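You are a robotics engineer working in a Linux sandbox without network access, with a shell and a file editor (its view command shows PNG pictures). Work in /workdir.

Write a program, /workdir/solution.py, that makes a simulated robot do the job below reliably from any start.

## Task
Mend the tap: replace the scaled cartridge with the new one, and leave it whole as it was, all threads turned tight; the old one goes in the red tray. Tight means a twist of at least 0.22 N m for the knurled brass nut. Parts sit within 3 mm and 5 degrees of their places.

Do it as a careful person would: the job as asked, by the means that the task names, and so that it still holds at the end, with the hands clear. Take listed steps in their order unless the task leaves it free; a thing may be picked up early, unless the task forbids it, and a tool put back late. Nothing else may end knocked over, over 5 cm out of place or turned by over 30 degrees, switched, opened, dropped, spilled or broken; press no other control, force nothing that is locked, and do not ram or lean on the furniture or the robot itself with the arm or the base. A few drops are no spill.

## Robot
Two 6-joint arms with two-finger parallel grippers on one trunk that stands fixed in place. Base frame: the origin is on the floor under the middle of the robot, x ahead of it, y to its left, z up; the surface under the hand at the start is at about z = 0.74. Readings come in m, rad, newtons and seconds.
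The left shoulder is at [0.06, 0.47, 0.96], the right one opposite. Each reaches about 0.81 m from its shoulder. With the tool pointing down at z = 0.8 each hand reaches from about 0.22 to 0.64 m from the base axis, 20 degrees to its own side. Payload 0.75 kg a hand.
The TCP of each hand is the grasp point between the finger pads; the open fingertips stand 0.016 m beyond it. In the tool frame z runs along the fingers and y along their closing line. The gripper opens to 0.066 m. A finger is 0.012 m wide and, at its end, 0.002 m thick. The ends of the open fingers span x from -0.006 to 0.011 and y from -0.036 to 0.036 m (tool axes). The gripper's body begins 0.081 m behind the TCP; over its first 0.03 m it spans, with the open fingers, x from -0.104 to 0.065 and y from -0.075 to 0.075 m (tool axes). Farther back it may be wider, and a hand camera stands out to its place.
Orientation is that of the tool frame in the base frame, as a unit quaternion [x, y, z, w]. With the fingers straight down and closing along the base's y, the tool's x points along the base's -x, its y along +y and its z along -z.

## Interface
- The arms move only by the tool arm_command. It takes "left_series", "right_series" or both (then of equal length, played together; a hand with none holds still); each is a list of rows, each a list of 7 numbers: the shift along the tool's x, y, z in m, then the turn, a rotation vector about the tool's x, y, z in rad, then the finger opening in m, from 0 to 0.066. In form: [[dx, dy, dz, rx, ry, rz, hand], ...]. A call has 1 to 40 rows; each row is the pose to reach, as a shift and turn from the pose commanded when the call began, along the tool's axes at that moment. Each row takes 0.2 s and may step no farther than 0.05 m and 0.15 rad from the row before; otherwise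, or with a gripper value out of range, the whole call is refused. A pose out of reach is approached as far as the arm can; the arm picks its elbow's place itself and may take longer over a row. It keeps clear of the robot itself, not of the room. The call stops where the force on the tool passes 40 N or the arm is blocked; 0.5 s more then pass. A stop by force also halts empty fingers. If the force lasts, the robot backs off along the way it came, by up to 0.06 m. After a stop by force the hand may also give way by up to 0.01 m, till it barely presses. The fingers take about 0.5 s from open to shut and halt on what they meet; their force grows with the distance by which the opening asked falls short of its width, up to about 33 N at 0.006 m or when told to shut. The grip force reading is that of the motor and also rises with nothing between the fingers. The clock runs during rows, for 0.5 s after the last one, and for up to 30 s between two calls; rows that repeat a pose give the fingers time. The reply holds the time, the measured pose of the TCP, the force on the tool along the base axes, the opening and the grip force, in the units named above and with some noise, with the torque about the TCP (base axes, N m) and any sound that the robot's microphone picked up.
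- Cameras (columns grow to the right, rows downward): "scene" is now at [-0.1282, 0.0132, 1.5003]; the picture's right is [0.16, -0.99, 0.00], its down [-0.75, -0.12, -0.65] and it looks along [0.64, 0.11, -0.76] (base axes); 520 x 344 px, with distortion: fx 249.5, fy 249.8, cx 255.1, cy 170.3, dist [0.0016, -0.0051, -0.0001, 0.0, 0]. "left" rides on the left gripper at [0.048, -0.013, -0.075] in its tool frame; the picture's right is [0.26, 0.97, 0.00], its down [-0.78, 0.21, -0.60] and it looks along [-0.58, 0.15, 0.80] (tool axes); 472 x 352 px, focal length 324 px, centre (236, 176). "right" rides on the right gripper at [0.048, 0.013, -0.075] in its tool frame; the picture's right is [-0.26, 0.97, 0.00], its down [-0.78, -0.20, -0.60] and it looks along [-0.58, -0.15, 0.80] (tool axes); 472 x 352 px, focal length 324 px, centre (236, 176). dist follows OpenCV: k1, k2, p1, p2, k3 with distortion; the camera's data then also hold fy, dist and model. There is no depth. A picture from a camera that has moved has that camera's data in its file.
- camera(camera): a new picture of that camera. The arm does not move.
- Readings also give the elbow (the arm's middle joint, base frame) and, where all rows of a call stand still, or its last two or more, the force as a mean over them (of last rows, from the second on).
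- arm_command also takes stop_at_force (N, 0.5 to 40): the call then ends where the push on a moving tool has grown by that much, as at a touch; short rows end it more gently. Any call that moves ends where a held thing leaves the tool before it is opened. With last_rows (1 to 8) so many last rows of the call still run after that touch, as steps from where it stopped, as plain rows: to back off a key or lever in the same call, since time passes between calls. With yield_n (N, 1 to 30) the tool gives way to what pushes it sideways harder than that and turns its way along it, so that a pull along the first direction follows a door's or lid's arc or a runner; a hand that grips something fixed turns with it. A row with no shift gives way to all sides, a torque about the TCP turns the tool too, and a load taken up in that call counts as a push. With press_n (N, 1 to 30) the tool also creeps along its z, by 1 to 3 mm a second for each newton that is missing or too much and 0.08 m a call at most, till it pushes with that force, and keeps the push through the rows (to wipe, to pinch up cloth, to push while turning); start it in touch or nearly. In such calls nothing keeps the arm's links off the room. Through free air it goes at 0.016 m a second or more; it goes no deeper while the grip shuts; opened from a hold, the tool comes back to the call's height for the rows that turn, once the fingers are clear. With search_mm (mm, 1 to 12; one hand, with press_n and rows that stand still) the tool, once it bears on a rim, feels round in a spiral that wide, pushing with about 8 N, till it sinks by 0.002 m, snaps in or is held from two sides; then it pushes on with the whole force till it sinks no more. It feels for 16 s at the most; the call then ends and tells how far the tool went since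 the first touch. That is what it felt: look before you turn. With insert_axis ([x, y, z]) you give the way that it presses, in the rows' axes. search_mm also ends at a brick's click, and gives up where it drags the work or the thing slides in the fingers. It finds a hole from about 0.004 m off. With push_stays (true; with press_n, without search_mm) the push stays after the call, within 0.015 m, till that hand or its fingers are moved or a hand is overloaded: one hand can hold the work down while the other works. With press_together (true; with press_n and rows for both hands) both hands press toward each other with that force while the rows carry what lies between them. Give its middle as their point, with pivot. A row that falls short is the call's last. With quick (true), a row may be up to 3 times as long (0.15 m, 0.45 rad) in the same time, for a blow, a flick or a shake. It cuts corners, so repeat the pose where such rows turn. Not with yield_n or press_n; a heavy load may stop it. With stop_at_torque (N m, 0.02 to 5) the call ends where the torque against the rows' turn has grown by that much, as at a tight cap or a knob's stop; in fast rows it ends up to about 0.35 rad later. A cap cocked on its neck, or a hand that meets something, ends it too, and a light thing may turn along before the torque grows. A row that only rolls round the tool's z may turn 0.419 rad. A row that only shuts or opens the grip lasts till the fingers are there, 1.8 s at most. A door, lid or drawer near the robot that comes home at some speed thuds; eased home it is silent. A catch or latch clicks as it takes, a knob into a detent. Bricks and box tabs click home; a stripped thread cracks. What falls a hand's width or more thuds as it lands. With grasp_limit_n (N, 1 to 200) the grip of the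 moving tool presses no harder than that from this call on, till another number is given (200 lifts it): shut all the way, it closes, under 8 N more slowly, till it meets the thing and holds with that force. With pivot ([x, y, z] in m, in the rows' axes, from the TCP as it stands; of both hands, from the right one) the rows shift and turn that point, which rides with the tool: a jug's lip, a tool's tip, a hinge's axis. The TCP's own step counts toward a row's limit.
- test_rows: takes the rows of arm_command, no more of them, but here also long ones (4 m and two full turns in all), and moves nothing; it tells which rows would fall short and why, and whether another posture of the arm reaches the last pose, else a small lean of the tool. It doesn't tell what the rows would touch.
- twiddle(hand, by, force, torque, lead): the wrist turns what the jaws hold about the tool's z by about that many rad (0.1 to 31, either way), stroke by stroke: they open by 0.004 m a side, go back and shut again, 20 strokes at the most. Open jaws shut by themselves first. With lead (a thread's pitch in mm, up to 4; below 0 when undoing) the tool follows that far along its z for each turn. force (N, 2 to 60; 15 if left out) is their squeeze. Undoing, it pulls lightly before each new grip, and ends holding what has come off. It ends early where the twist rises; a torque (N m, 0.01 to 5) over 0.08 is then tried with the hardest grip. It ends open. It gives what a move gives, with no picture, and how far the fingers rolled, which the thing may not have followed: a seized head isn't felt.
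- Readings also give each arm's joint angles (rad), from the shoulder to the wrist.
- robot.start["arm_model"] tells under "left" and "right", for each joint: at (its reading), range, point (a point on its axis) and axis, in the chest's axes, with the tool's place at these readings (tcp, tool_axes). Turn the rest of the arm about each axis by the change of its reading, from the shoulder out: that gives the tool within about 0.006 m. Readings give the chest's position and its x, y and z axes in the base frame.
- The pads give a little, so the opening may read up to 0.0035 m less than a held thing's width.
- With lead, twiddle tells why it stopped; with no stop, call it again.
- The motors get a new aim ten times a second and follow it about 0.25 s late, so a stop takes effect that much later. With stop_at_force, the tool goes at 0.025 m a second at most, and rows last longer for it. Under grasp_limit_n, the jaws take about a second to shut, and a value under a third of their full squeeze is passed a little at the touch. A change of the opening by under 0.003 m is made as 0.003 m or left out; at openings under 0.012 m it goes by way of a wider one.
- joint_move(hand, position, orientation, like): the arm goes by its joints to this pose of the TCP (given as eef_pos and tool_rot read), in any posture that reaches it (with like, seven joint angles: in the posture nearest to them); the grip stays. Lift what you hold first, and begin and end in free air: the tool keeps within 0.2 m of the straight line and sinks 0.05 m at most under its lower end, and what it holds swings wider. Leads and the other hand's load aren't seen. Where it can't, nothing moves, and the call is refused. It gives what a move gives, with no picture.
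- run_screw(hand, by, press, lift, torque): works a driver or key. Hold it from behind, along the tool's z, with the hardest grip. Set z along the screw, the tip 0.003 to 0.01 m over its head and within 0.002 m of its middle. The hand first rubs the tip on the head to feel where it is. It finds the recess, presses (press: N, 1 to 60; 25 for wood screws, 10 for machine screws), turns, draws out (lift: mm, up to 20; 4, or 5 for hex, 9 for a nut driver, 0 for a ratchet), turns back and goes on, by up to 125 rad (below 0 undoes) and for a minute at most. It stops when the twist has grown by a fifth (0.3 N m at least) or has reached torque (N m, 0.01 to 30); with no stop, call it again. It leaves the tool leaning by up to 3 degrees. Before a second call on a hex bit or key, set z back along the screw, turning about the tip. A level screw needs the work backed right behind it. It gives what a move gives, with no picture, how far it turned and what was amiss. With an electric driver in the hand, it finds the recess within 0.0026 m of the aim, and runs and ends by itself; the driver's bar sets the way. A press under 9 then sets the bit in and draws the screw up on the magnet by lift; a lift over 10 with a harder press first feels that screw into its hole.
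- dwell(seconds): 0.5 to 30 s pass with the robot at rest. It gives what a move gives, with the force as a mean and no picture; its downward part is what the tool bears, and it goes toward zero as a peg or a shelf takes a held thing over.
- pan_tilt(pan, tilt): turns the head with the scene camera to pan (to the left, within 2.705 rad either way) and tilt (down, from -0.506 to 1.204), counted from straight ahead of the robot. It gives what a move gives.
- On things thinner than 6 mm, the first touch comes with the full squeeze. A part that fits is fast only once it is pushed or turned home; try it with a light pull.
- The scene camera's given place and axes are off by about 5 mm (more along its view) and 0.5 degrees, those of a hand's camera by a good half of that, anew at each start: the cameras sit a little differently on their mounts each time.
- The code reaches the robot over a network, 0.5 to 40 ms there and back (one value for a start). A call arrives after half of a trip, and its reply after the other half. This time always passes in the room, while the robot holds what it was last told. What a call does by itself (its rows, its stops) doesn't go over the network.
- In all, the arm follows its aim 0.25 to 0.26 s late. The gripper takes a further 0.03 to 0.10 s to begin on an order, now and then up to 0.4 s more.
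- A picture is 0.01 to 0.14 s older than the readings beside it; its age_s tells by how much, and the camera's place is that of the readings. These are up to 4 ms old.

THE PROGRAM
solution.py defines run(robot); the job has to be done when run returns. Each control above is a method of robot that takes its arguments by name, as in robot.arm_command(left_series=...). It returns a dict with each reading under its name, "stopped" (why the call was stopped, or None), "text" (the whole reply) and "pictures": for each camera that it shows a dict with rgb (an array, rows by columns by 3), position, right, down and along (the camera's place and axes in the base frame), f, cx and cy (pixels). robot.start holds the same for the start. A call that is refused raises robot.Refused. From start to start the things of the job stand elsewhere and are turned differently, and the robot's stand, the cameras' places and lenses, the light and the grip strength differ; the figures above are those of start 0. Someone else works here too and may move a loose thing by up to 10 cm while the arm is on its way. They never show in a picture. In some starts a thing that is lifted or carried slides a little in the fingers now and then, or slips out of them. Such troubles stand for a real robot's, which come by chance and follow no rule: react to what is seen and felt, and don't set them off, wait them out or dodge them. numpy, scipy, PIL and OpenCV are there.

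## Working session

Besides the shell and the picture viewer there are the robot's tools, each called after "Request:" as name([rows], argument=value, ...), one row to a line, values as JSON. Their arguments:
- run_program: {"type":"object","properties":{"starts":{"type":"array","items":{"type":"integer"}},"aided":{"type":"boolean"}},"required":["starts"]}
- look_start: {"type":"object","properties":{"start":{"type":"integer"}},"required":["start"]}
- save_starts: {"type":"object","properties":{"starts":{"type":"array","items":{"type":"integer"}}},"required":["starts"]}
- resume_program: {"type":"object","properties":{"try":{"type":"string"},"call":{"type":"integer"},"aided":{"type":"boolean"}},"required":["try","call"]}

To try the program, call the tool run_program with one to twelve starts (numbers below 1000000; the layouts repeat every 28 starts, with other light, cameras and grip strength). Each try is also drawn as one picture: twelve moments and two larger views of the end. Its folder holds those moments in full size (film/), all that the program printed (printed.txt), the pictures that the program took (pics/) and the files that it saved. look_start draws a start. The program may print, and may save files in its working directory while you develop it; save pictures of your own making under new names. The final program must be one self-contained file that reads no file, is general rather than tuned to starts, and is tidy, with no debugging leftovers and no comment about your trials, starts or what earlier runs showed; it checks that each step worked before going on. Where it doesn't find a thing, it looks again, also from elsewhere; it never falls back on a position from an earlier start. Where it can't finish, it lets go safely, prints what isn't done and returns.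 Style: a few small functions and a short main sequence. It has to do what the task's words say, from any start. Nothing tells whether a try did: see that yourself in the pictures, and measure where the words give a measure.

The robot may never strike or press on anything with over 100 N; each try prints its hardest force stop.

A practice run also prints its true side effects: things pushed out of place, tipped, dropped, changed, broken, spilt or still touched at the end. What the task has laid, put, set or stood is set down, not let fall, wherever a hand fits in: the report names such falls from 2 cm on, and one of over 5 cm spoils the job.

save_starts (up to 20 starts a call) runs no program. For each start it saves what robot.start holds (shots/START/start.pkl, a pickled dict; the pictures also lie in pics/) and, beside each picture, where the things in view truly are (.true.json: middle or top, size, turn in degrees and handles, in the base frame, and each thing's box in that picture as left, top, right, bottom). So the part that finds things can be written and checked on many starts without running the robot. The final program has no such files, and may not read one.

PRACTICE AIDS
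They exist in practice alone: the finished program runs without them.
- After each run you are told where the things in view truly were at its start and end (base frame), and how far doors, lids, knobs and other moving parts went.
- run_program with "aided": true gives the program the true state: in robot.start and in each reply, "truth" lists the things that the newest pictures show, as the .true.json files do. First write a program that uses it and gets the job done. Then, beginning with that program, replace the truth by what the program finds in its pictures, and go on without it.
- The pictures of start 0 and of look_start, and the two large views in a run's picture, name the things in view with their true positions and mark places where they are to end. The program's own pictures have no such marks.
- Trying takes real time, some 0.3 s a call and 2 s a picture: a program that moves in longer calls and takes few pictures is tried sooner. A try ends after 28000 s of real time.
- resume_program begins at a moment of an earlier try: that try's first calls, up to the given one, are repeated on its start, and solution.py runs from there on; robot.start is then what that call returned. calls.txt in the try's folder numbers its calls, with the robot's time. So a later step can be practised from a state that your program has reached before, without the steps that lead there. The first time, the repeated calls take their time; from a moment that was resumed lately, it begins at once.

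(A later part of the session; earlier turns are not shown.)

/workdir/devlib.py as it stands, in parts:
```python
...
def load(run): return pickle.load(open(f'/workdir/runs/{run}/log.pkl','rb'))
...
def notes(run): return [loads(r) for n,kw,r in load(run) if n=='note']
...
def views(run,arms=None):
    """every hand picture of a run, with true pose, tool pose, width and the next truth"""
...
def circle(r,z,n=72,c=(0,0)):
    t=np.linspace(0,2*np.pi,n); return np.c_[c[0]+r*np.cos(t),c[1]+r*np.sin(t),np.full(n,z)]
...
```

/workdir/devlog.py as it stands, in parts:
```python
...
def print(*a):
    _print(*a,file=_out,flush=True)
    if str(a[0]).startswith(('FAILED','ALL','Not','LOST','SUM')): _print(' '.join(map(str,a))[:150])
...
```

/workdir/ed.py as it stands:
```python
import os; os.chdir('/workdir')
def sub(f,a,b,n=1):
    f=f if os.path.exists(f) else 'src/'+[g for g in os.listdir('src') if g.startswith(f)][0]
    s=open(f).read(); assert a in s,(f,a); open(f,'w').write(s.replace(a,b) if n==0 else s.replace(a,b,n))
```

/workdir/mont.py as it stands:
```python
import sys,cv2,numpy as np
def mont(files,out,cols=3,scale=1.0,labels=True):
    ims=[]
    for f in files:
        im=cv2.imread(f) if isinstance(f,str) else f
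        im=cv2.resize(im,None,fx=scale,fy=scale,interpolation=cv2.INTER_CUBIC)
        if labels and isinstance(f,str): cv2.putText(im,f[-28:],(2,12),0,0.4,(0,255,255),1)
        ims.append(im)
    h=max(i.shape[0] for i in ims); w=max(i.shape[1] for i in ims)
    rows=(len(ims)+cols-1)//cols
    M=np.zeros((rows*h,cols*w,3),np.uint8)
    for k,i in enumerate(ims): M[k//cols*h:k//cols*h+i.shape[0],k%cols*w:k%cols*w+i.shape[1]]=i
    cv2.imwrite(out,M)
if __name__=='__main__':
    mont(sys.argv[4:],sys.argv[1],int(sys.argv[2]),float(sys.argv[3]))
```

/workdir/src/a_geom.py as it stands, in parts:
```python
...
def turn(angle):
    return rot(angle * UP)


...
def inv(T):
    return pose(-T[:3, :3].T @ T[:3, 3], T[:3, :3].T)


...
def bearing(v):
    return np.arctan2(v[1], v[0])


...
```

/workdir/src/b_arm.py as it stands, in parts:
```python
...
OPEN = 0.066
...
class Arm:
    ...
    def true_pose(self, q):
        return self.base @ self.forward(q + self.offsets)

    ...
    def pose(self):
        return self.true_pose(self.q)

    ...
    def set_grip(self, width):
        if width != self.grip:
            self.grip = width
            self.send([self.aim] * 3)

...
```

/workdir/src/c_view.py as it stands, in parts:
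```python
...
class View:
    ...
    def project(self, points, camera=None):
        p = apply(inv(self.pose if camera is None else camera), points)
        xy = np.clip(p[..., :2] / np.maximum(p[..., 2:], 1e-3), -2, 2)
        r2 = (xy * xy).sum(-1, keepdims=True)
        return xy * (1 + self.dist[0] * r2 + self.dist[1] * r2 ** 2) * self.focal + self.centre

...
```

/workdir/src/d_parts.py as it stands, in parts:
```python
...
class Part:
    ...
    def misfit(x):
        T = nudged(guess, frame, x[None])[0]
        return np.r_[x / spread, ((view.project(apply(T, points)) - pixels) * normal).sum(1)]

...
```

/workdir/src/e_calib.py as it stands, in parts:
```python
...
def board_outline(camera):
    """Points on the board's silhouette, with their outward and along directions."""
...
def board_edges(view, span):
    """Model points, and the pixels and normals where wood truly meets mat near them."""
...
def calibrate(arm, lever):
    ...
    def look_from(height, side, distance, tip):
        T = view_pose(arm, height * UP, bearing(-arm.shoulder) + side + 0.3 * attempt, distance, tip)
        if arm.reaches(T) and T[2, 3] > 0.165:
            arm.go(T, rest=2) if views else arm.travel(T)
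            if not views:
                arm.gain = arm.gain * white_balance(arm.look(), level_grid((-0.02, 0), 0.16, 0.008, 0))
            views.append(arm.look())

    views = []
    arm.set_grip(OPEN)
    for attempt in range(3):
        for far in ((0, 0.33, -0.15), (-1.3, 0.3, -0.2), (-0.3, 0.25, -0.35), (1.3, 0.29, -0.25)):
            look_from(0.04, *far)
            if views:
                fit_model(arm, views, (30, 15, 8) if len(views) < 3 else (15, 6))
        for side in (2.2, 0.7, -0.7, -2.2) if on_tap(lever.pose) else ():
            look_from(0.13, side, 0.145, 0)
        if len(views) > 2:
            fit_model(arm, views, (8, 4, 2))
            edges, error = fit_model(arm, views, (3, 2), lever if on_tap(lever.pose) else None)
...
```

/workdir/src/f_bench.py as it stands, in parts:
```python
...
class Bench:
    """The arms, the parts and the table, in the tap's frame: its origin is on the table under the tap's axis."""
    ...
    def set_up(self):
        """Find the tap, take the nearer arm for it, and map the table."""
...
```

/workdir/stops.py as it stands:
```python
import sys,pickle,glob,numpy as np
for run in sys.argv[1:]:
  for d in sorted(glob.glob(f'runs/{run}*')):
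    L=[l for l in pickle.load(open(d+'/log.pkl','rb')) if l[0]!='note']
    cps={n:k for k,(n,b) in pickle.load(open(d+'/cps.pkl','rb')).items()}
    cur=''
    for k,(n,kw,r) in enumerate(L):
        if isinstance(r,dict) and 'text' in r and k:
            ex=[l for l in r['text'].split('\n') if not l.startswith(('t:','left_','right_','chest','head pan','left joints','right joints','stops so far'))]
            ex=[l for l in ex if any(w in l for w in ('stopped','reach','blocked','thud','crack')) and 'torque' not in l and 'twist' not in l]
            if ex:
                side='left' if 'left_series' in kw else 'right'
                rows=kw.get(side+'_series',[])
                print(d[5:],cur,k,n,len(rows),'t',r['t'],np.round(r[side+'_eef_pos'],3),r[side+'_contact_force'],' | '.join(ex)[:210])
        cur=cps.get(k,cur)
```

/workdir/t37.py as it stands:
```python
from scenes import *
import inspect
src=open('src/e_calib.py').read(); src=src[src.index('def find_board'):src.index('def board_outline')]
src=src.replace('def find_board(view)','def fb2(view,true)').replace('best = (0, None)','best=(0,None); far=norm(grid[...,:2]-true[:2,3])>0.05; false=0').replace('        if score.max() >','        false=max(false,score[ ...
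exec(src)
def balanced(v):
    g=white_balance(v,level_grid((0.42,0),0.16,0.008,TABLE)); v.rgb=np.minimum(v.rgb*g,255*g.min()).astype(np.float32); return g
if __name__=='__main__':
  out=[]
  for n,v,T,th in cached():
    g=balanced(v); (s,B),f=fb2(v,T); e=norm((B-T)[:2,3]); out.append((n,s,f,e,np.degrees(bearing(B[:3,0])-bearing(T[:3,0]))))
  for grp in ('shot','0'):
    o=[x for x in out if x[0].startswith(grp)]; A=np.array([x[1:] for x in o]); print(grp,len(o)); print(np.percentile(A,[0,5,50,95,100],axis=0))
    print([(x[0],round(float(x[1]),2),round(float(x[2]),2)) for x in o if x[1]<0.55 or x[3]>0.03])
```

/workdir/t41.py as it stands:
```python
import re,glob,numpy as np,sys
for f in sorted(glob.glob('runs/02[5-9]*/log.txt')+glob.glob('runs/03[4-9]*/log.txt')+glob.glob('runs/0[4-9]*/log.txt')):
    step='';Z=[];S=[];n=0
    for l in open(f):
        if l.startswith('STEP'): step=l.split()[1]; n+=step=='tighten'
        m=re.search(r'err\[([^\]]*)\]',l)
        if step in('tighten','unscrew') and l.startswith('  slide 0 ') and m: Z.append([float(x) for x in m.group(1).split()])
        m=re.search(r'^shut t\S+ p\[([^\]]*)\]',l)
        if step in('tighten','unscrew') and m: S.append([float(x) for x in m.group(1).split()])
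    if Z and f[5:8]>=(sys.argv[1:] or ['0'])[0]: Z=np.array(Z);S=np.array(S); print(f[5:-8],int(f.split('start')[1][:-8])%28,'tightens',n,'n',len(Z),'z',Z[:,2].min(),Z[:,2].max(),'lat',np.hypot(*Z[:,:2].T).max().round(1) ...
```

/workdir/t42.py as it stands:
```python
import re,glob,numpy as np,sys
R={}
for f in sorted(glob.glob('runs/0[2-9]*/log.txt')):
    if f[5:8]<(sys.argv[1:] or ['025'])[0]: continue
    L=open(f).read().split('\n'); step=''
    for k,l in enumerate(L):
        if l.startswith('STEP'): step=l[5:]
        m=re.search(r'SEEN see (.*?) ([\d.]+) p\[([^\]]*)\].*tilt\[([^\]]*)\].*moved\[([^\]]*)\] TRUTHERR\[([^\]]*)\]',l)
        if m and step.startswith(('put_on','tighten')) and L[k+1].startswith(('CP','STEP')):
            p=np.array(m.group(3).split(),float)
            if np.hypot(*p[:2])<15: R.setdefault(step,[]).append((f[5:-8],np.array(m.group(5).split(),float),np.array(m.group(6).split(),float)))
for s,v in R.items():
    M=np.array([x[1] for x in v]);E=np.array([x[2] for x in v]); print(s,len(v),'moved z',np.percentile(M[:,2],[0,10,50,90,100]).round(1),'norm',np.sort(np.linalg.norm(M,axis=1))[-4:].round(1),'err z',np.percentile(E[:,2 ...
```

```bash
cd /workdir && python3 mont.py v/a.png 3 0.8 runs/037_start2005/pics/009_scene.png runs/037_start2005/pics/013_right.png runs/037_start2005/pics/015_right.png runs/037_start2029/pics/009_scene.png $(ls runs/037_start2029/pics/*_right.png | sed -n '3,4p'); cat t39.py | head -40; cat scenes.py
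```

```text
from t37 import *
class R(Fake):
    def note(s,*a): pass
st=pickle.load(open('shots/0/start.pkl','rb')); ims=[]; out=[]
for n,v,T,th in cached():
    if n.startswith('shot') and int(n[4:])<1000: continue
    balanced(v); b=Bench(R(st)); b.arm=b.arms[0]; v.pose=inv(T)@v.pose; b.map_table(v)
    d={t['name']:apply(inv(T),t['centre']) for t in th if 'centre' in t}
    e1=norm((b.tray-d['red tray'])[:2]) if b.tray is not None and 'red tray' in d else np.nan
    e2=norm((b.parts[-1].pose[:3,3]-d['new cartridge'])[:2]) if 'new cartridge' in d else np.nan
    out.append((n,e1,e2,len(b.leaflet),apply(T,GRID[b.table])[:,0].min(),GRID[b.table][:,1].min(),GRID[b.table][:,0].min()))
    if n.startswith('033') or n=='029_start16':
        im=v.colours(v.project(GRID)).clip(0,255)[...,::-1].copy(); im[(b.room>0.0)]=im[(b.room>0.0)]*0.5+[0,100,0]
        im[~b.table]*=0.5
        for x,y,r,h in b.leaflet: im[int((x+HALF)/CELL),int((y+HALF)/CELL)]=(0,0,255)
        ims.append(cv2.resize(im[::-1,::-1].astype(np.uint8),None,fx=1.4,fy=1.4))
for grp in('shot','0'):
    o=[x for x in out if x[0].startswith(grp)]; print(np.nanpercentile(np.array([x[1:] for x in o]),[0,50,90,100],axis=0)); print([x for x in o if not(x[1]<0.025 and x[2]<0.03)])
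mont(ims[:12],'v/a.png',4)
rows=[]
for n,v,T,th in cached():
    balanced(v); P=level_grid((0.08,0),0.08,0.01,0.74).reshape(-1,3); P=P[v.shows(P)]
    if len(P)>20: c=v.colours(v.project(P)); rows.append(np.r_[np.median(hues(c),1),is_mat(c).mean()])
print(np.percentile(rows,[0,5,50,95,100],axis=0))
from devlib import *
import json,os
def scenes():
    """(name, view, true tap pose, things)"""
    out=[]
    def tap(th):
        d={t['name']:t for t in th if 'centre' in t}
        if 'tap lever' in d:
            yaw=np.radians(d['tap lever']['yaw']+90)
            return pose(np.r_[d['tap lever']['centre'][:2],0.74]+turn(yaw)@[0.034,0,0],turn(yaw))
    lay={}
    for s in sorted(os.listdir('shots'),key=int):
        st=pickle.load(open(f'shots/{s}/start.pkl','rb')); th=json.load(open(f'shots/{s}/pics/000_scene.true.json'))['things']
        T=tap(th)
        if T is not None: lay[int(s)%28]=(T,th)
        out.append([f'shot{s}',View(st['pictures']['scene']),int(s)%28])
    for r in sorted(os.listdir('runs')):
        if int(r[:3])>=24 and os.path.exists(f'runs/{r}/log.pkl') and r[:3] not in('027','028'):
            L=[l for l in load(r) if l[0]=='camera' and l[1]['camera']=='scene']
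            if L: out.append([r,View(L[0][2]['pictures']['scene']),int(r.split('start')[1])%28])
    return [(n,v,*lay[k]) for n,v,k in out]
if __name__=='__main__':
    S=scenes(); pickle.dump([(n,v.__dict__,T,th) for n,v,T,th in S],open('scenes.pkl','wb')); print(len(S))
def cached():
    out=[]
    for n,d,T,th in pickle.load(open('scenes.pkl','rb')):
        v=View.__new__(View); v.__dict__=d; out.append((n,v,T,th))
    return out
```

View /workdir/v/a.png

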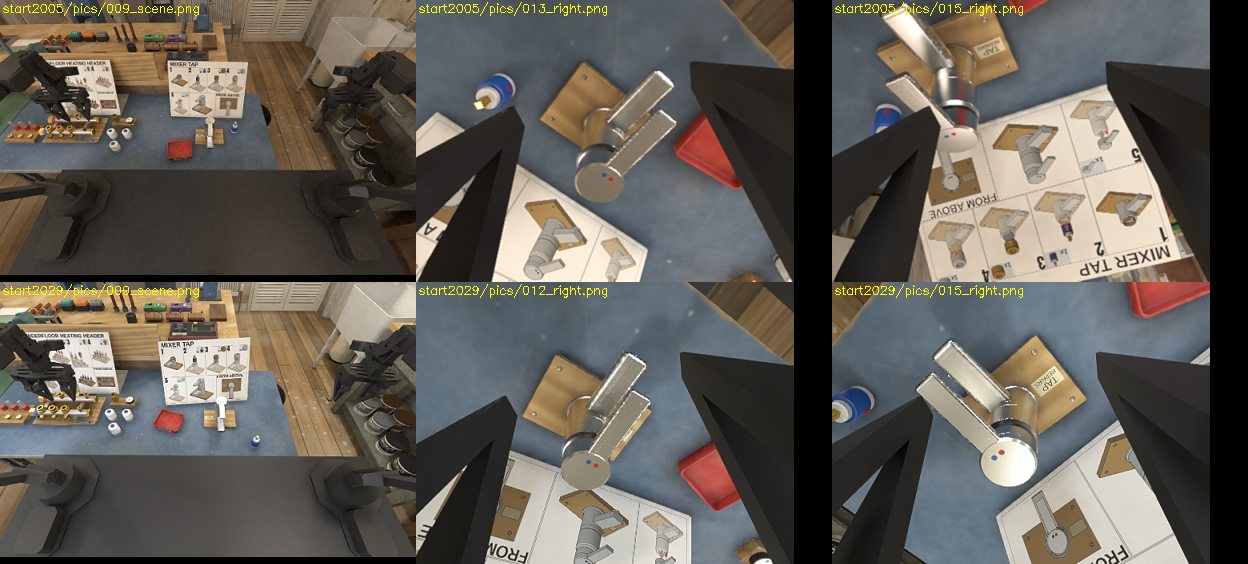

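```bash
cd /workdir && cat devlib.py | head -70; cat t38.py | head -60
```

```text
import glob,pickle,sys,io
for f in sorted(glob.glob('/workdir/src/*.py')): exec(compile(open(f).read(),f,'exec'))
from mont import mont
np.set_printoptions(precision=4,suppress=True,linewidth=220)
class Fake:
    def __init__(s,start): s.start=start
def load(run): return pickle.load(open(f'/workdir/runs/{run}/log.pkl','rb'))
def loads(b):
    u=pickle.Unpickler(io.BytesIO(b)); u.persistent_load=lambda k: None if k=='robot' else globals()[k]; return u.load()
def notes(run): return [loads(r) for n,kw,r in load(run) if n=='note']
def cps(run): return {k:(n,loads(b)) for k,(n,b) in pickle.load(open(f'/workdir/runs/{run}/cps.pkl','rb')).items()}
def views(run,arms=None):
    """every hand picture of a run, with true pose, tool pose, width and the next truth"""
    L=[l for l in load(run) if l[0]!='note']
    if arms is None:
        arms=list(cps(run).values())[-1][1]
        if not isinstance(arms,list): arms=arms.arms
    out=[]
    for k,(n,kw,r) in enumerate(L):
        if 'left_eef_pos' in r:
            for a in arms: a.read(r)
        if n=='camera' and kw['camera']!='scene':
            a=[a for a in arms if a.side==kw['camera']][0]
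            class R: camera=lambda s,camera:r
            a.robot=R(); v=a.look(); v.tool=a.true_pose(v.q); v.width=a.width; v.side=a.side; v.k=k
            v.truth={t['name']:t for t in r.get('truth',[]) if 'centre' in t}; out.append(v)
    return out
def circle(r,z,n=72,c=(0,0)):
    t=np.linspace(0,2*np.pi,n); return np.c_[c[0]+r*np.cos(t),c[1]+r*np.sin(t),np.full(n,z)]
def crop(v,centre,half,scale,lines=(),dots=(),gamma=1.0):
    c=np.round(v.project(np.array(centre,float))).astype(int)
    M=np.array([[scale,0,scale*(half-c[0])],[0,scale,scale*(half-c[1])]],float)
    im=cv2.warpAffine(255*(v.rgb[...,::-1]/255)**gamma,M,(int(2*half*scale),)*2,flags=cv2.INTER_CUBIC).clip(0,255).astype(np.uint8).copy()
    cols=[(0,255,0),(255,0,255),(255,255,0),(0,0,255),(0,255,255),(255,128,0)]
    for i,l in enumerate(lines):
        for p in v.project(np.array(l,float)):
            cv2.circle(im,tuple(np.round((M@np.r_[p,1])*8).astype(int).tolist()),6,cols[i%6],-1,cv2.LINE_AA,3)
    for i,l in enumerate(dots):
        for p in l: cv2.circle(im,tuple(np.round((M@np.r_[p,1])*8).astype(int).tolist()),8,cols[(i+3)%6],-1,cv2.LINE_AA,3)
    return im
from t37 import *
ims=[]
for n,v,T,th in cached():
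    if n in('033_start1000','033_start1007','025_start2','029_start16','033_start1011','026_start13'):
        balanced(v)
        grid=level_grid((0.42,0),0.5,0.004,TABLE+0.005); rgb=v.colours(v.project(grid))
        m=np.stack([is_mat(rgb),is_wood(rgb),is_wood(rgb)],-1)*200.
        im=np.hstack([rgb[::-1,::-1,::-1],m[::-1,::-1]]).astype(np.uint8); im=cv2.resize(im,None,fx=1.5,fy=1.5); cv2.putText(im,n,(2,14),0,0.5,(0,255,0),1); ims.append(im)
mont(ims,'v/a.png',2)
```

```bash
cd /workdir && cat > t44.py <<'E'
from devlib import *
class Replay:
    """returns the logged replies in order"""
    def __init__(s,run):
        s.L=[l for l in load(run) if l[0]!='note']; s.start=s.L[0][2]; s.k=0
    def note(s,*a): pass
    def __getattr__(s,name):
        def call(**kw):
            s.k+=1
            while s.L[s.k][0]!=name: s.k+=1
            return s.L[s.k][2]
        return call
if __name__=='__main__':
    import devlib
    ims=[]
    fm=devlib.fit_model
    def draw(v,span):
        im=v.rgb[...,::-1].clip(0,255).astype(np.uint8).copy()
        for p in v.project(board_outline(v.pose)[0]): cv2.circle(im,tuple(int(x) for x in p),1,(0,255,0),-1)
        for p in board_edges(v,span)[1]: cv2.circle(im,tuple(int(x) for x in p),1,(0,0,255),-1)
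        return im
    class Stop(Exception): pass
    def spy(arm,views,spans,lever=None):
        for v in views: v.pose=arm.true_pose(v.q)@arm.mount
        ims.append(draw(views[-1],spans[0]))
        r=fm(arm,views,spans,lever); print(len(views),r,np.degrees(arm.offsets).round(1),inv(arm.base)[:3,3],arm.gain)
        ims.append(draw(views[-1],spans[-1]))
        if len(views)==2: raise Stop
        return r
    devlib.fit_model=spy
    for run in sys.argv[1:]:
        try: Bench(Replay(run)).set_up()
        except Stop: pass
    mont(ims,'v/a.png',4,0.75)
E
OMP_NUM_THREADS=1 python3 t44.py 037_start2005 037_start2029
```

```text
1 (np.float64(40.0), np.float64(0.21097238542946634)) [ -1.3  -0.1  -0.2  28.2 -15.5  -2.2] [0.327  0.1889 0.7793] [1.0801 1.0819 1.1004]
2 (np.float64(23.0), np.float64(0.4984453163409972)) [ -3.9  -0.4  -0.1  34.  -13.8 -21.5] [0.2861 0.2244 0.8207] [1.0801 1.0819 1.1004]
1 (np.float64(70.0), np.float64(0.07853803334646287)) [-0.1 -0.1 -0.1  3.9 -1.6  0. ] [ 0.4115 -0.0581  0.7445] [0.9192 0.8702 0.8606]
2 (np.float64(47.0), np.float64(0.3172102342173206)) [ 0.  12.2 -1.1 -1.5  9.4  1.1] [ 0.3784 -0.1894  0.6521] [0.9192 0.8702 0.8606]
```

View /workdir/v/a.png

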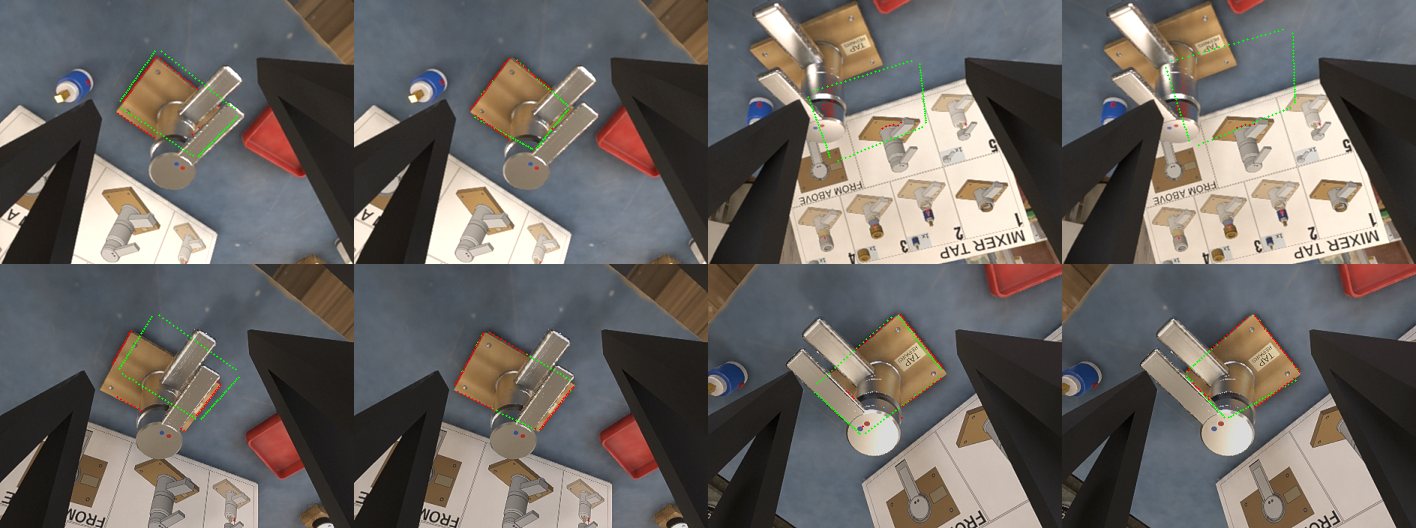

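```bash
cd /workdir && cp -r src src_c6 && cat > p7.py <<'E'
from ed import sub
sub('e_','''        fingers = ((views[0].project(tips[0], arm.mount) - tips[1]) * tips[2]).sum(1)
        return np.concatenate([0.5 * x / spread, fingers] + errors)
''','''        return np.concatenate([((views[0].project(tips[0], arm.mount) - tips[1]) * tips[2]).sum(1)] + errors)

    def cost(x, span):
        """Edges that lie far off count for little, and all count for less while they are sought far afield."""
        errors = misfit(x) / max(0.5, span / 8)
        return np.r_[x / spread, np.sign(errors) * np.sqrt(np.log1p(errors ** 2) * min(1, 3 / span))]
''')
sub('e_','''        x = least_squares(misfit, x, x_scale=spread, loss='soft_l1', f_scale=max(0.4, span / 10), max_nfev=15).x
        errors = np.abs(misfit(x)[len(x) + len(tips[0]):])
''','''        x = least_squares(cost, x, x_scale=spread, max_nfev=15, args=[span]).x
        errors = np.abs(misfit(x)[len(tips[0]):])
''')
E
python3 p7.py && cat > t45.py <<'E'
from devlib import *
import devlib,os
class Replay:
    def __init__(s,run):
        s.L=[l for l in load(run) if l[0]!='note']; s.start=s.L[0][2]; s.k=0
        s.cams=[k for k,l in enumerate(s.L) if l[0]=='camera']; s.c=0; s.got=[]
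    def note(s,*a): s.got.append(a)
    def camera(s,camera):
        k=s.cams[s.c]; s.c+=1
        if s.L[k][1]['camera']!=camera: raise Stop
        return s.L[k][2]
    def __getattr__(s,name):
        def call(**kw):
            k=s.cams[s.c]
            while 'left_eef_pos' not in s.L[k][2] or s.L[k][0]=='camera': k-=1
            return dict(s.L[k][2],stopped=None)
        return call
class Stop(Exception): pass
fb=devlib.find_board; devlib.print=lambda *a:None
def one(run,seed):
    rng=np.random.default_rng(seed); r=Replay(run)
    devlib.find_board=lambda v: fb(v)@pose(np.r_[rng.normal(0,0.01,2),0],turn(rng.normal(0,0.05))) if seed else fb(v)
    b=Bench(r); old=[n for n in notes(run) if n[0]=='calib'][0]
    def note(*a):
        r.got.append(a); raise Stop
    r.note=note
    try: b.set_up()
    except (Stop,Failed): pass
    if not r.got: return f'{run} {seed} nothing'
    a=r.got[0]
    return f'{run} {seed} n{len(a[2])} edges {a[3]:.0f} ({old[3]:.0f}) err {a[4]:.2f} ({old[4]:.2f}) off {np.degrees(a[5]).round(1)} d {((a[7]-old[7])[:3,3]*1000).round(1)}'+(' BAD' if a[3]<110 else '')
if __name__=='__main__':
    from multiprocessing import Pool
    runs=[r for r in sorted(os.listdir('runs')) if r[:3]>=sys.argv[1] and os.path.exists(f'runs/{r}/log.pkl') and any(n[0]=='calib' for n in notes(r)[:1])]
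    with Pool(2) as p:
        for l in p.starmap(one,[(r,int(s)) for r in runs for s in sys.argv[2:]]): print(l)
E
time OMP_NUM_THREADS=1 python3 t45.py 034 0
```

```text
034_start1000 0 n8 edges 159 (158) err 0.22 (0.25) off [-0.1 -0.1 -0.1 -1.1  0.7  5.6] d [ 0.9 -0.6  1.4]
034_start1002 0 n8 edges 165 (164) err 0.22 (0.22) off [-0.1  0.1  0.  -2.5  1.  -1.6] d [-0.9 -0.6 -0.4]
034_start1007 0 n8 edges 161 (159) err 0.26 (0.27) off [ 0.1 -0.  -0.5  0.7  2.2  1.2] d [ 0.4 -1.2  1.4]
034_start1008 0 n8 edges 167 (168) err 0.28 (0.28) off [-0.1  0.2 -0.3  0.2 -0.5  2. ] d [ 0.2 -0.6  0.7]
034_start1011 0 n8 edges 170 (170) err 0.26 (0.25) off [ 0.1 -0.  -0.1 -0.9  1.  -2.2] d [1.  0.2 0.6]
034_start16 0 n8 edges 154 (153) err 0.36 (0.39) off [-0.1  0.4 -1.  -1.8 -2.2  0.9] d [0.7 0.2 1. ]
036_start1000 0 n8 edges 160 (161) err 0.23 (0.24) off [-0.1 -0.  -0.5 -1.1  1.2  5.7] d [ 0.9 -0.1  1.8]
036_start1002 0 n8 edges 164 (166) err 0.21 (0.22) off [ 0.1  0.   0.2 -2.5  0.9 -1.6] d [ 0.3 -0.5  0.2]
036_start1012 0 n8 edges 160 (160) err 0.26 (0.28) off [-0.2 -0.   0.1  0.6 -1.1  1. ] d [ 1.   0.1 -0.6]
036_start1017 0 n8 edges 158 (159) err 0.25 (0.27) off [-0.1 -0.1 -0.4 -3.9  1.  -0.4] d [0.1 0.  1.1]
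037_start2000 0 n8 edges 158 (163) err 0.23 (0.24) off [-0.  -0.1 -0.2  0.1 -1.9 -2.5] d [-0.2 -0.7  0.9]
037_start2002 0 n8 edges 166 (166) err 0.19 (0.20) off [ 0.  -0.1  0.2  0.3 -0.5  1.2] d [ 0.4 -0.1 -0. ]
037_start2005 0 n8 edges 105 (8) err 0.29 (0.44) off [-0.  -0.6  0.8 -0.2 -0.9 -0.9] d [-158.6  203.1   31. ] BAD
037_start2006 0 n8 edges 165 (162) err 0.31 (0.32) off [-0.   0.1  0.   1.5 -0.2  0.4] d [ 0.4 -0.2 -0.4]
037_start2007 0 n8 edges 154 (155) err 0.26 (0.29) off [-0.1  0.1  0.   0.3  0.4  3.8] d [ 0.9 -0.5  2.4]
037_start2011 0 n8 edges 162 (162) err 0.27 (0.28) off [-0.1 -0.  -1.1  0.1  1.2 -2.1] d [-0.3 -0.5 -0. ]
037_start2012 0 n8 edges 170 (171) err 0.21 (0.22) off [ 0.1  0.2 -0.6 -1.5  3.  -0.6] d [ 1.  -0.   0.4]
037_start2014 0 n8 edges 160 (160) err 0.22 (0.24) off [-0.1  0.2 -0.5  0.  -0.5 -4.4] d [ 0.9 -0.5  0.8]
037_start2021 0 n8 edges 157 (155) err 0.31 (0.32) off [ 0.1  0.5  0.3  3.2  0.5 -0.1] d [-1.  -0.  -0.3]
037_start2026 0 n8 edges 162 (164) err 0.27 (0.26) off [ 0.1 -0.1 -0.   1.1  0.5  2.4] d [ 1.  -0.5  0.4]
037_start2027 0 n8 edges 169 (169) err 0.24 (0.25) off [-0.1  0.5 -0.8 -3.8  0.8  4.4] d [-1.  -0.2 -0.1]
037_start2029 0 n8 edges 144 (14) err 0.22 (0.34) off [ 0.  -0.2  0.3  4.8 -1.2 -0.1] d [ -10.5 -155.2  -95.5]
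real	0m49.712s
user	1m25.211s
sys	0m4.245s
```

```bash
cd /workdir && sed -i 's/max_nfev=15, args/max_nfev=40, args/' src/e_calib.py && time OMP_NUM_THREADS=1 python3 t45.py 034 0 | cut -c1-130
```

```text
034_start1000 0 n8 edges 159 (158) err 0.22 (0.25) off [-0.1 -0.1 -0.1 -1.1  0.7  5.6] d [ 0.9 -0.6  1.4]
034_start1002 0 n8 edges 165 (164) err 0.22 (0.22) off [-0.1  0.1  0.  -2.5  1.  -1.6] d [-0.9 -0.6 -0.4]
034_start1007 0 n8 edges 161 (159) err 0.26 (0.27) off [ 0.1 -0.  -0.5  0.7  2.2  1.5] d [ 0.4 -1.3  1. ]
034_start1008 0 n8 edges 167 (168) err 0.28 (0.28) off [-0.1  0.2 -0.3  0.2 -0.5  2. ] d [ 0.2 -0.6  0.7]
034_start1011 0 n8 edges 170 (170) err 0.26 (0.25) off [ 0.1 -0.  -0.1 -0.9  1.  -2.2] d [1.  0.2 0.6]
034_start16 0 n8 edges 154 (153) err 0.35 (0.39) off [-0.1  0.4 -1.  -1.8 -2.2  1. ] d [0.7 0.3 1. ]
036_start1000 0 n8 edges 160 (161) err 0.23 (0.24) off [-0.1 -0.  -0.5 -1.1  1.1  5.7] d [ 0.9 -0.1  1.9]
036_start1002 0 n8 edges 164 (166) err 0.21 (0.22) off [ 0.1  0.   0.2 -2.5  0.9 -1.6] d [ 0.3 -0.5  0.2]
036_start1012 0 n8 edges 160 (160) err 0.26 (0.28) off [-0.2 -0.   0.1  0.6 -1.1  1. ] d [ 1.   0.1 -0.6]
036_start1017 0 n8 edges 158 (159) err 0.25 (0.27) off [-0.1 -0.1 -0.4 -3.9  1.  -0.4] d [ 0.1 -0.   1.1]
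037_start2000 0 n8 edges 158 (163) err 0.23 (0.24) off [-0.  -0.1 -0.2  0.1 -1.9 -2.5] d [-0.2 -0.7  0.9]
037_start2002 0 n8 edges 166 (166) err 0.19 (0.20) off [ 0.  -0.1  0.2  0.3 -0.5  1.2] d [ 0.4 -0.1 -0. ]
037_start2005 0 n8 edges 105 (8) err 0.29 (0.44) off [-0.  -0.6  0.8 -0.2 -0.9 -0.9] d [-158.6  203.1   31. ] BAD
037_start2006 0 n8 edges 165 (162) err 0.31 (0.32) off [-0.   0.1  0.   1.6 -0.2  0.7] d [ 0.4 -0.2 -0.4]
037_start2007 0 n8 edges 154 (155) err 0.26 (0.29) off [-0.1  0.1  0.   0.3  0.4  3.8] d [ 0.9 -0.5  2.4]
037_start2011 0 n8 edges 162 (162) err 0.27 (0.28) off [-0.1 -0.  -1.1  0.1  1.2 -2.1] d [-0.3 -0.5 -0.1]
037_start2012 0 n8 edges 170 (171) err 0.21 (0.22) off [ 0.1  0.2 -0.6 -1.5  3.  -0.6] d [ 1.  -0.   0.4]
037_start2014 0 n8 edges 160 (160) err 0.22 (0.24) off [-0.1  0.2 -0.5  0.  -0.5 -4.4] d [ 0.9 -0.5  0.8]
037_start2021 0 n8 edges 157 (155) err 0.31 (0.32) off [ 0.1  0.5  0.3  3.2  0.5 -0.1] d [-1.  -0.  -0.3]
037_start2026 0 n8 edges 162 (164) err 0.26 (0.26) off [ 0.1 -0.1 -0.   1.1  0.5  2.4] d [ 1.  -0.5  0.5]
037_start2027 0 n8 edges 169 (169) err 0.24 (0.25) off [-0.1  0.5 -0.8 -3.8  0.8  4.4] d [-1.  -0.2 -0.1]
037_start2029 0 n8 edges 144 (14) err 0.22 (0.34) off [ 0.  -0.2  0.3  4.8 -1.2 -0.1] d [ -10.5 -155.2  -95.4]
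real	0m50.446s
user	1m28.606s
sys	0m2.872s
```

```bash
cd /workdir && sed -i 's/max_nfev=40, args/max_nfev=20, args/' src/e_calib.py && sed -i 's|d {((a\[7\]-old\[7\])\[:3,3\]\*1000).round(1)}|d {((a[7]-old[7])[:3,3]*1000).round(1)} mrot {np.degrees(rotvec(a[6][:3,:3])).round(1)} {np.degrees(rotvec(old[6][:3,:3])).round(1)} mpos {(a[6][:3,3]*1000).round(1)} {(old[6][:3,3]*1000).round(1)}|' t45.py && OMP_NUM_THREADS=1 python3 t45.py 034 0 | sed 's/edges.*mrot/mrot/'
```

```text
034_start1000 0 n8 mrot [-0.3 -0.  -0.1] [-0.3 -0.1 -0.1] mpos [-2.1 -1.  -1. ] [-2.  -0.8 -1.4]
034_start1002 0 n8 mrot [0.2 0.3 0. ] [ 0.2 -0.5  1. ] mpos [0.9 0.6 2.9] [1.9 0.6 2.9]
034_start1007 0 n8 mrot [0.2 0.5 0.1] [ 0.2 -0.6  1.6] mpos [ 2.3 -0.4  0. ] [ 4.   0.6 -0.8]
034_start1008 0 n8 mrot [-0.2  0.1  0.1] [-0.1  0.1  0. ] mpos [ 1.4 -0.8  1.1] [ 1.4 -0.5  0.6]
034_start1011 0 n8 mrot [-0.  -0.5  0.4] [-0.1 -0.2 -0.1] mpos [ 0.5  2.7 -5.7] [-0.1  2.5 -5.8]
034_start16 0 n8 mrot [-0.   0.2 -0.9] [-0.   0.3 -0.8] mpos [-2.4  1.1  2.8] [-2.5  1.   2.3]
036_start1000 0 n8 mrot [-0.3 -0.  -0.1] [-0.3  0.  -0.1] mpos [-2.2 -0.9 -1.2] [-2.2 -0.6 -1.6]
036_start1002 0 n8 mrot [ 0.2  0.3 -0. ] [ 0.2 -0.4  0.9] mpos [0.9 0.6 2.8] [1.9 0.7 2.8]
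036_start1012 0 n8 mrot [ 0.3  0.5 -0.6] [ 0.3  0.1 -0.1] mpos [-1.2  0.5  0.3] [-0.6  0.2  0.3]
036_start1017 0 n8 mrot [-0.1 -0.3  0.1] [-0.1 -0.  -0.3] mpos [-0.   0.5  3.8] [-0.3  0.7  3.2]
037_start2000 0 n8 mrot [-0.3 -0.   0.1] [-0.3 -0.   0.2] mpos [ 2.8 -1.7 -3.1] [ 2.8 -1.5 -3.6]
037_start2002 0 n8 mrot [-0.2 -0.1  0.4] [-0.2 -0.2  0.4] mpos [ 1.7 -2.1  4.4] [ 1.8 -2.   4.3]
037_start2005 0 n8 mrot [-0.4  0.  -0.2] [-0.2 -1.7 -0.5] mpos [ 0.9 -1.6  3. ] [ 4.  -1.4  3.2] BAD
037_start2006 0 n8 mrot [-0.1 -0.4 -0.4] [-0.1 -0.2 -0.7] mpos [-1.9  2.6 -0.6] [-2.2  2.7 -0.8]
037_start2007 0 n8 mrot [-0.  0.  0.] [-0.  0.  0.] mpos [-2.9 -0.3  5.1] [-2.8  0.   4.4]
037_start2011 0 n8 mrot [0.  0.1 0.1] [ 0.   0.2 -0. ] mpos [-2.4 -0.5 -3. ] [-2.4 -0.5 -3. ]
037_start2012 0 n8 mrot [ 0.3 -0.4  0.1] [ 0.3 -0.5  0.2] mpos [-0.8 -0.8  0.3] [-0.8 -0.7  0.1]
037_start2014 0 n8 mrot [ 0.2  0.3 -0.4] [ 0.2  0.3 -0.5] mpos [-2.3 -0.4 -3.1] [-2.3 -0.2 -3.5]
037_start2021 0 n8 mrot [-0.   0.5  0.1] [-0.   0.5  0. ] mpos [-2.5 -0.8  2.6] [-2.5 -0.7  2.6]
037_start2026 0 n8 mrot [ 0.4  0.2 -0.5] [ 0.4 -0.2 -0. ] mpos [-0.8  1.2  1.8] [-0.3  1.3  1.6]
037_start2027 0 n8 mrot [ 0.3 -0.6  0.8] [ 0.3 -0.1  0.2] mpos [-2.1  2.3 -0. ] [-2.8  2.1  0.1]
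037_start2029 0 n8 mrot [-0.3 -0.1  0.3] [-2.2 -0.1  0.4] mpos [ 4.5 -4.5  3.9] [ 4.3 -6.9  1.9]
```

```bash
cd /workdir && cat > p8.py <<'E'
from ed import sub
sub('e_','''    views = []
    arm.set_grip(OPEN)
    for attempt in range(3):
''','''    given = arm.offsets, arm.mount, arm.base
    arm.set_grip(OPEN)
    for attempt in range(4):
        views, (arm.offsets, arm.mount, arm.base) = [], given
''')
sub('e_','''bearing(-arm.shoulder) + side + 0.3 * attempt, distance, tip)''','''bearing(-arm.shoulder) + side + (0, 0.6, -0.6, 1.0)[attempt], distance, tip)''')
E
python3 p8.py && sed -i 's/ mrot .*mpos {(a\[6\]\[:3,3\]\*1000).round(1)} {(old\[6\]\[:3,3\]\*1000).round(1)}//' t45.py && time OMP_NUM_THREADS=1 python3 t45.py 024 1 2 3 > /tmp/o.txt; wc -l /tmp/o.txt; grep -E "BAD|nothing" /tmp/o.txt; awk '{print $5}' /tmp/o.txt | sort -n | head -12 | tr '\n' ' '
```

```text
138 /tmp/o.txt
024_start0 1 nothing
024_start0 2 nothing
024_start0 3 nothing
024_start1 1 nothing
024_start1 2 nothing
024_start1 3 nothing
024_start2 1 nothing
024_start2 2 nothing
024_start2 3 nothing
024_start3 1 nothing
024_start3 2 nothing
024_start3 3 nothing
024_start4 1 nothing
024_start4 2 nothing
024_start4 3 nothing
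024_start5 1 nothing
024_start5 2 nothing
024_start5 3 nothing
025_start1 1 nothing
025_start1 2 nothing
025_start1 3 nothing
025_start2 1 nothing
025_start2 2 nothing
025_start2 3 nothing
025_start4 1 nothing
025_start4 2 nothing
025_start4 3 nothing
025_start6 1 nothing
025_start6 2 nothing
025_start6 3 nothing
025_start7 1 nothing
025_start7 2 nothing
025_start7 3 nothing
025_start8 1 nothing
025_start8 2 nothing
025_start8 3 nothing
026_start12 1 nothing
026_start12 2 nothing
026_start12 3 nothing
026_start13 1 nothing
026_start13 2 nothing
026_start13 3 nothing
026_start15 1 nothing
026_start15 2 nothing
026_start15 3 nothing
026_start16 1 nothing
026_start16 2 nothing
026_start16 3 nothing
026_start21 1 nothing
026_start21 2 nothing
026_start21 3 nothing
026_start25 1 nothing
026_start25 2 nothing
026_start25 3 nothing
026_start8 1 nothing
026_start8 2 nothing
026_start8 3 nothing
026_start9 1 nothing
026_start9 2 nothing
026_start9 3 nothing
029_start13 1 nothing
029_start13 2 nothing
029_start13 3 nothing
029_start16 1 nothing
029_start16 2 nothing
029_start16 3 nothing
029_start25 1 nothing
029_start25 2 nothing
029_start25 3 nothing
029_start8 1 nothing
029_start8 2 nothing
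029_start8 3 nothing
034_start1008 3 nothing
034_start16 3 n8 edges 18 (153) err 0.18 (0.39) off [-0.   0.1  0.3 -1.1 -3.2  1.2] d [-2.4  7.7  3.7] BAD
037_start2005 1 n8 edges 95 (8) err 0.25 (0.44) off [-0.  -0.5  0.8 -0.3 -0.9 -1. ] d [-158.8  203.    31.2] BAD
037_start2005 2 n8 edges 95 (8) err 0.26 (0.44) off [-0.  -0.5  0.8 -0.3 -0.9 -1. ] d [-158.8  203.    31.2] BAD
037_start2005 3 n8 edges 105 (8) err 0.29 (0.44) off [-0.  -0.6  0.8 -0.2 -0.9 -0.9] d [-158.6  203.1   31. ] BAD
037_start2007 3 nothing
037_start2012 3 n8 edges 16 (171) err 0.17 (0.22) off [ 0.  -0.2 -0.9 -1.7  3.7 -0. ] d [-0.8 68.4 -6.8] BAD
037_start2021 3 n8 edges 22 (155) err 0.09 (0.32) off [-0.   0.5  0.1  2.9  0.7 -0.2] d [-28.    1.7  -1.9] BAD
037_start2027 3 n8 edges 14 (169) err 0.20 (0.25) off [-0.   0.3 -0.7 -3.7  0.8  5.8] d [ 0.  70.6 -1.5] BAD
            
real	2m19.620s
user	4m7.018s
sys	0m8.780s
```

```bash
cd /workdir && OMP_NUM_THREADS=1 python3 stops.py 037; python3 t41.py 037; python3 t42.py 037; sed -n '1,/STEP take_off shroud/p' runs/037_start2026/log.txt | cut -c1-250
```

```text
037_start2012 s6 297 arm_command 17 t 421.2 [0.288 0.006 0.816] [1.6, 5.8, 1.1] stopped in row 6 (right hand): the held thing left the tool; the commanded pose is now the measured one
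037_start2012 lost432 452 arm_command 17 t 676.6 [ 0.366 -0.254  0.831] [1.8, 0.3, 0.5] stopped in row 8 (right hand): the held thing left the tool; the commanded pose is now the measured one
037_start2026 s1 74 arm_command 24 t 93.2 [ 0.462 -0.067  0.939] [6.2, 6.4, 4.8] stopped in row 4 (right hand): the held thing left the tool; the commanded pose is now the measured one
037_start2026 s2 121 arm_command 38 t 179.7 [ 0.479 -0.243  0.935] [-18.0, -13.9, -1.9] right hand out of reach, approached as far as the arm can: row 9 (row 9: joint 5 at its end (1 is at the shoulder); short by 0.006 m and 0.122 rad)
037_start2026 lost122 123 arm_command 22 t 184.7 [ 0.504 -0.082  0.867] [6.7, 6.4, 2.2] right hand out of reach, approached as far as the arm can: row 22 (row 22: joint 6 at its end (1 is at the shoulder); short by 0.01 m and 0.157 rad)
037_start2026 lost122 124 arm_command 28 t 185.5 [ 0.505 -0.083  0.862] [14.8, 12.3, 3.7] right hand out of reach, approached as far as the arm can: row 1 (row 1: joint 6 at its end (1 is at the shoulder); short by 0.006 m and 0.122 rad)
037_start2026 lost122 128 arm_command 32 t 190.8 [ 0.48  -0.096  0.862] [-10.0, -12.5, -4.5] stopped in row 14 (right hand): the force on the tool passed its limit at 40 N (the readings are from after the stop); the commanded pose is now the measured one
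037_start2000 12 tightens 1 n 9 z -1.8 2.9 lat 1.6 shut z 94.7 103.3 lat 2.9
037_start2002 14 tightens 1 n 19 z -3.8 3.0 lat 2.6 shut z 94.9 102.0 lat 1.5
037_start2006 18 tightens 1 n 14 z -1.9 2.1 lat 2.6 shut z 96.7 101.4 lat 2.9
037_start2007 19 tightens 1 n 11 z -5.5 3.6 lat 1.5 shut z 93.0 105.8 lat 1.6
037_start2011 23 tightens 1 n 15 z -1.8 3.7 lat 3.0 shut z 95.3 102.4 lat 3.4
037_start2012 24 tightens 1 n 8 z -0.8 1.0 lat 1.3 shut z 96.0 103.2 lat 2.5
037_start2014 26 tightens 1 n 9 z -4.2 -0.8 lat 1.8 shut z 94.1 101.2 lat 1.3
037_start2021 5 tightens 1 n 21 z -0.3 3.6 lat 3.2 shut z 97.4 102.7 lat 3.0
037_start2026 10 tightens 1 n 11 z -1.3 3.0 lat 2.2 shut z 95.7 102.8 lat 2.6
037_start2027 11 tightens 1 n 13 z -1.3 2.1 lat 2.3 shut z 96.3 101.6 lat 2.6
put_on new cartridge 10 moved z [-0.4 -0.4  0.2  1.3  1.8] norm [0.7 1.4 1.5 1.9] err z [-0.4 -0.4 -0.   1.3  1.8]
put_on nut 10 moved z [0.7 0.7 1.  1.2 1.5] norm [1.7 1.8 1.9 1.9] err z [0.7 0.7 1.  1.2 1.5]
tighten nut 10 moved z [0.3 0.4 0.7 0.8 0.9] norm [1.5 1.6 1.7 1.7] err z [1.3 1.4 1.7 1.8 1.9]
put_on shroud 10 moved z [-0.1 -0.   0.3  0.8  0.9] norm [1.2 1.4 1.5 1.7] err z [-0.6 -0.5 -0.2  0.3  0.4]
put_on lever 10 moved z [0.  0.4 0.9 1.2 1.2] norm [1.1 1.2 1.2 1.3] err z [-0.5 -0.1  0.4  0.7  0.7]
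calib right 8 163.875 0.2561226117240013 [-0.05 -0.15 -0.07  1.09  0.59  1.73] [-0.0003  0.0013  0.0016] [ 0.4583 -0.0673  0.7428]
CP s0 25
STEP take_off lever
   SEEN see lever 0.67 p[ -0.4   0.2 113.9] yaw-0.2 tilt[-0.  -0.5] moved[-0.4  0.2  0.9] TRUTHERR[-0.4  0.2  0.4] -0 truetilt 0 call 28
  slide 14 trim[-0.9 -0.6] t45.6 p[  1.4   1.3 149.9] tilt[0.3 0.3] yaw-0.2 F[15.5 15.5  1.1] M[-0.22  0.18  0.05] w66.1 ff0.1 err[ 1.7  1.2 16.9] [ 0.3 -0.3  0. ]
  slide 6 trim[-1.2 -0.5] t46.5 p[  0.3  -0.1 140.2] tilt[0.1 0. ] yaw-0.3 F[14.2 13.5 -1.1] M[-0.12  0.14  0.04] w66.1 ff0.1 err[ 0.7 -0.2  7.2] [ 0.  -0.1 -0. ]
  slide 0 trim[-1.  -0.6] t47.4 p[ -0.8   0.3 133.1] tilt[-0.1  0.1] yaw-0.3 F[2.7 1.2 4.1] M[-0.21  0.09  0.01] w66.1 ff0.1 err[-0.5  0.2  0.2] [ 0.1  0.1 -0.1]
   SEEN see lever 0.69 p[  0.1  -0.2 113.4] yaw-1.3 tilt[-0.  -0.5] moved[ 0.5 -0.4 -0.5] TRUTHERR[ 0.1 -0.2 -0.1] -1 truetilt 0 call 33
shut t49.7 p[  0.    0.  136.3] tilt[-0.1  0.1] yaw-0.5 F[-12.7 -12.3   0.3] M[ 0.14 -0.22  0.01] w46.9 ff27.8 heard: pop
  slide 9 lift t50.6 p[ -0.1   0.  143. ] tilt[-0.3  0. ] yaw-0.5 F[-1.1  0.1 -8.1] M[ 0.2  -0.17  0.01] w46.9 ff28.0 err[-0.2 -0.   6.7] [-0.1  0.2  0. ]
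  slide 16 lift t51.5 p[ -0.9  -0.6 148.5] tilt[-0.4 -0.1] yaw-0.5 F[ 0.3 -0.  -7.2] M[ 0.2  -0.14 -0.02] w46.9 ff28.0 err[-0.9 -0.6 12.2] [-0.2  0.3  0. ]
  slide 21 lift t52.5 p[ -0.8  -0.5 155.1] tilt[-0.3  0. ] yaw-0.4 F[ 4.8  5.4 -5.5] M[ 0.11 -0.15 -0.03] w46.9 ff28.3 err[-0.8 -0.5 18.8] [-0.1  0.2  0. ]
  slide 28 lift t53.4 p[ -0.8  -0.3 162.3] tilt[-0.3  0. ] yaw-0.4 F[-0.8 -0.1 -6.9] M[ 0.2  -0.14 -0.02] w46.9 ff28.0 err[-0.8 -0.3 26. ] [-0.1  0.2  0.1]
   SEEN hand [0.63, 0.63, 0.63] lever 0.63 p[  -9.6 -157.6  172.5] yaw-2.8 tilt[-0.5 -0.4] moved[0.3 0.2 1.5] TRUTHERR[-0.6  0.6  1. ] -1 truetilt 0 call 44
  slide 13 trim[-0.9  0.3] t62.9 p[ -10.3 -156.7   33.9] tilt[-0.3  0.1] yaw-1.9 F[2.2 1.1 2.7] M[-0.17  0.19  0.05] w46.9 ff27.8 err[ 1.9 -0.6 12.4] [ 0.1 -0.1  0.3]
  slide 10 trim[-0.9 -0.1] t63.8 p[ -12.3 -155.4   31.3] tilt[-0.3 -0.1] yaw-2.5 F[2.1 0.8 2.5] M[-0.09  0.23 -0.01] w46.9 ff27.9 err[-0.1  0.7  9.8] [-0.2 -0.2 -0.3]
  slide 7 trim[-0.5 -0.3] t64.8 p[ -13.  -155.7   27.5] tilt[-0.6 -0. ] yaw-2.4 F[0.8 0.7 2.4] M[-0.19  0.13  0.02] w46.9 ff27.7 err[-0.8  0.4  6. ] [-0.1  0.2 -0.2]
  slide 4 trim[ 0.1 -0.3] t65.7 p[ -13.4 -156.    23.6] tilt[-0.8 -0.1] yaw-2.4 F[-3.2 -1.5  1.8] M[-0.16  0.18  0.01] w46.9 ff28.2 err[-1.2  0.1  2.1] [-0.1  0.4 -0.1]
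  slide 1 trim[-0.4 -0.4] t66.6 p[ -11.1 -156.    22.2] tilt[-0.3  0.2] yaw-2.0 F[-0.7  0.1  4.1] M[-0.12  0.18 -0.09] w46.9 ff27.9 err[1.1 0.1 0.7] [ 0.1 -0.1  0.2]
  slide -2 trim[-1.2 -0.5] t67.5 p[ -10.6 -155.9   22.1] tilt[-0.1  0.2] yaw-2.3 F[ 1.5 -0.7  9.2] M[-0.3   0.32 -0.08] w46.9 ff27.6 err[1.6 0.3 0.6] [ 0.2 -0.3 -0. ]
   SEEN see lever 0.76 p[ -10.8 -155.1    0.9] yaw-2.1 tilt[ 0.  -0.3] moved[-0.4  0.5  0.2] TRUTHERR[0.2 0.  1.4] -0 truetilt 0 call 55
CP s1 56
STEP take_off shroud
```

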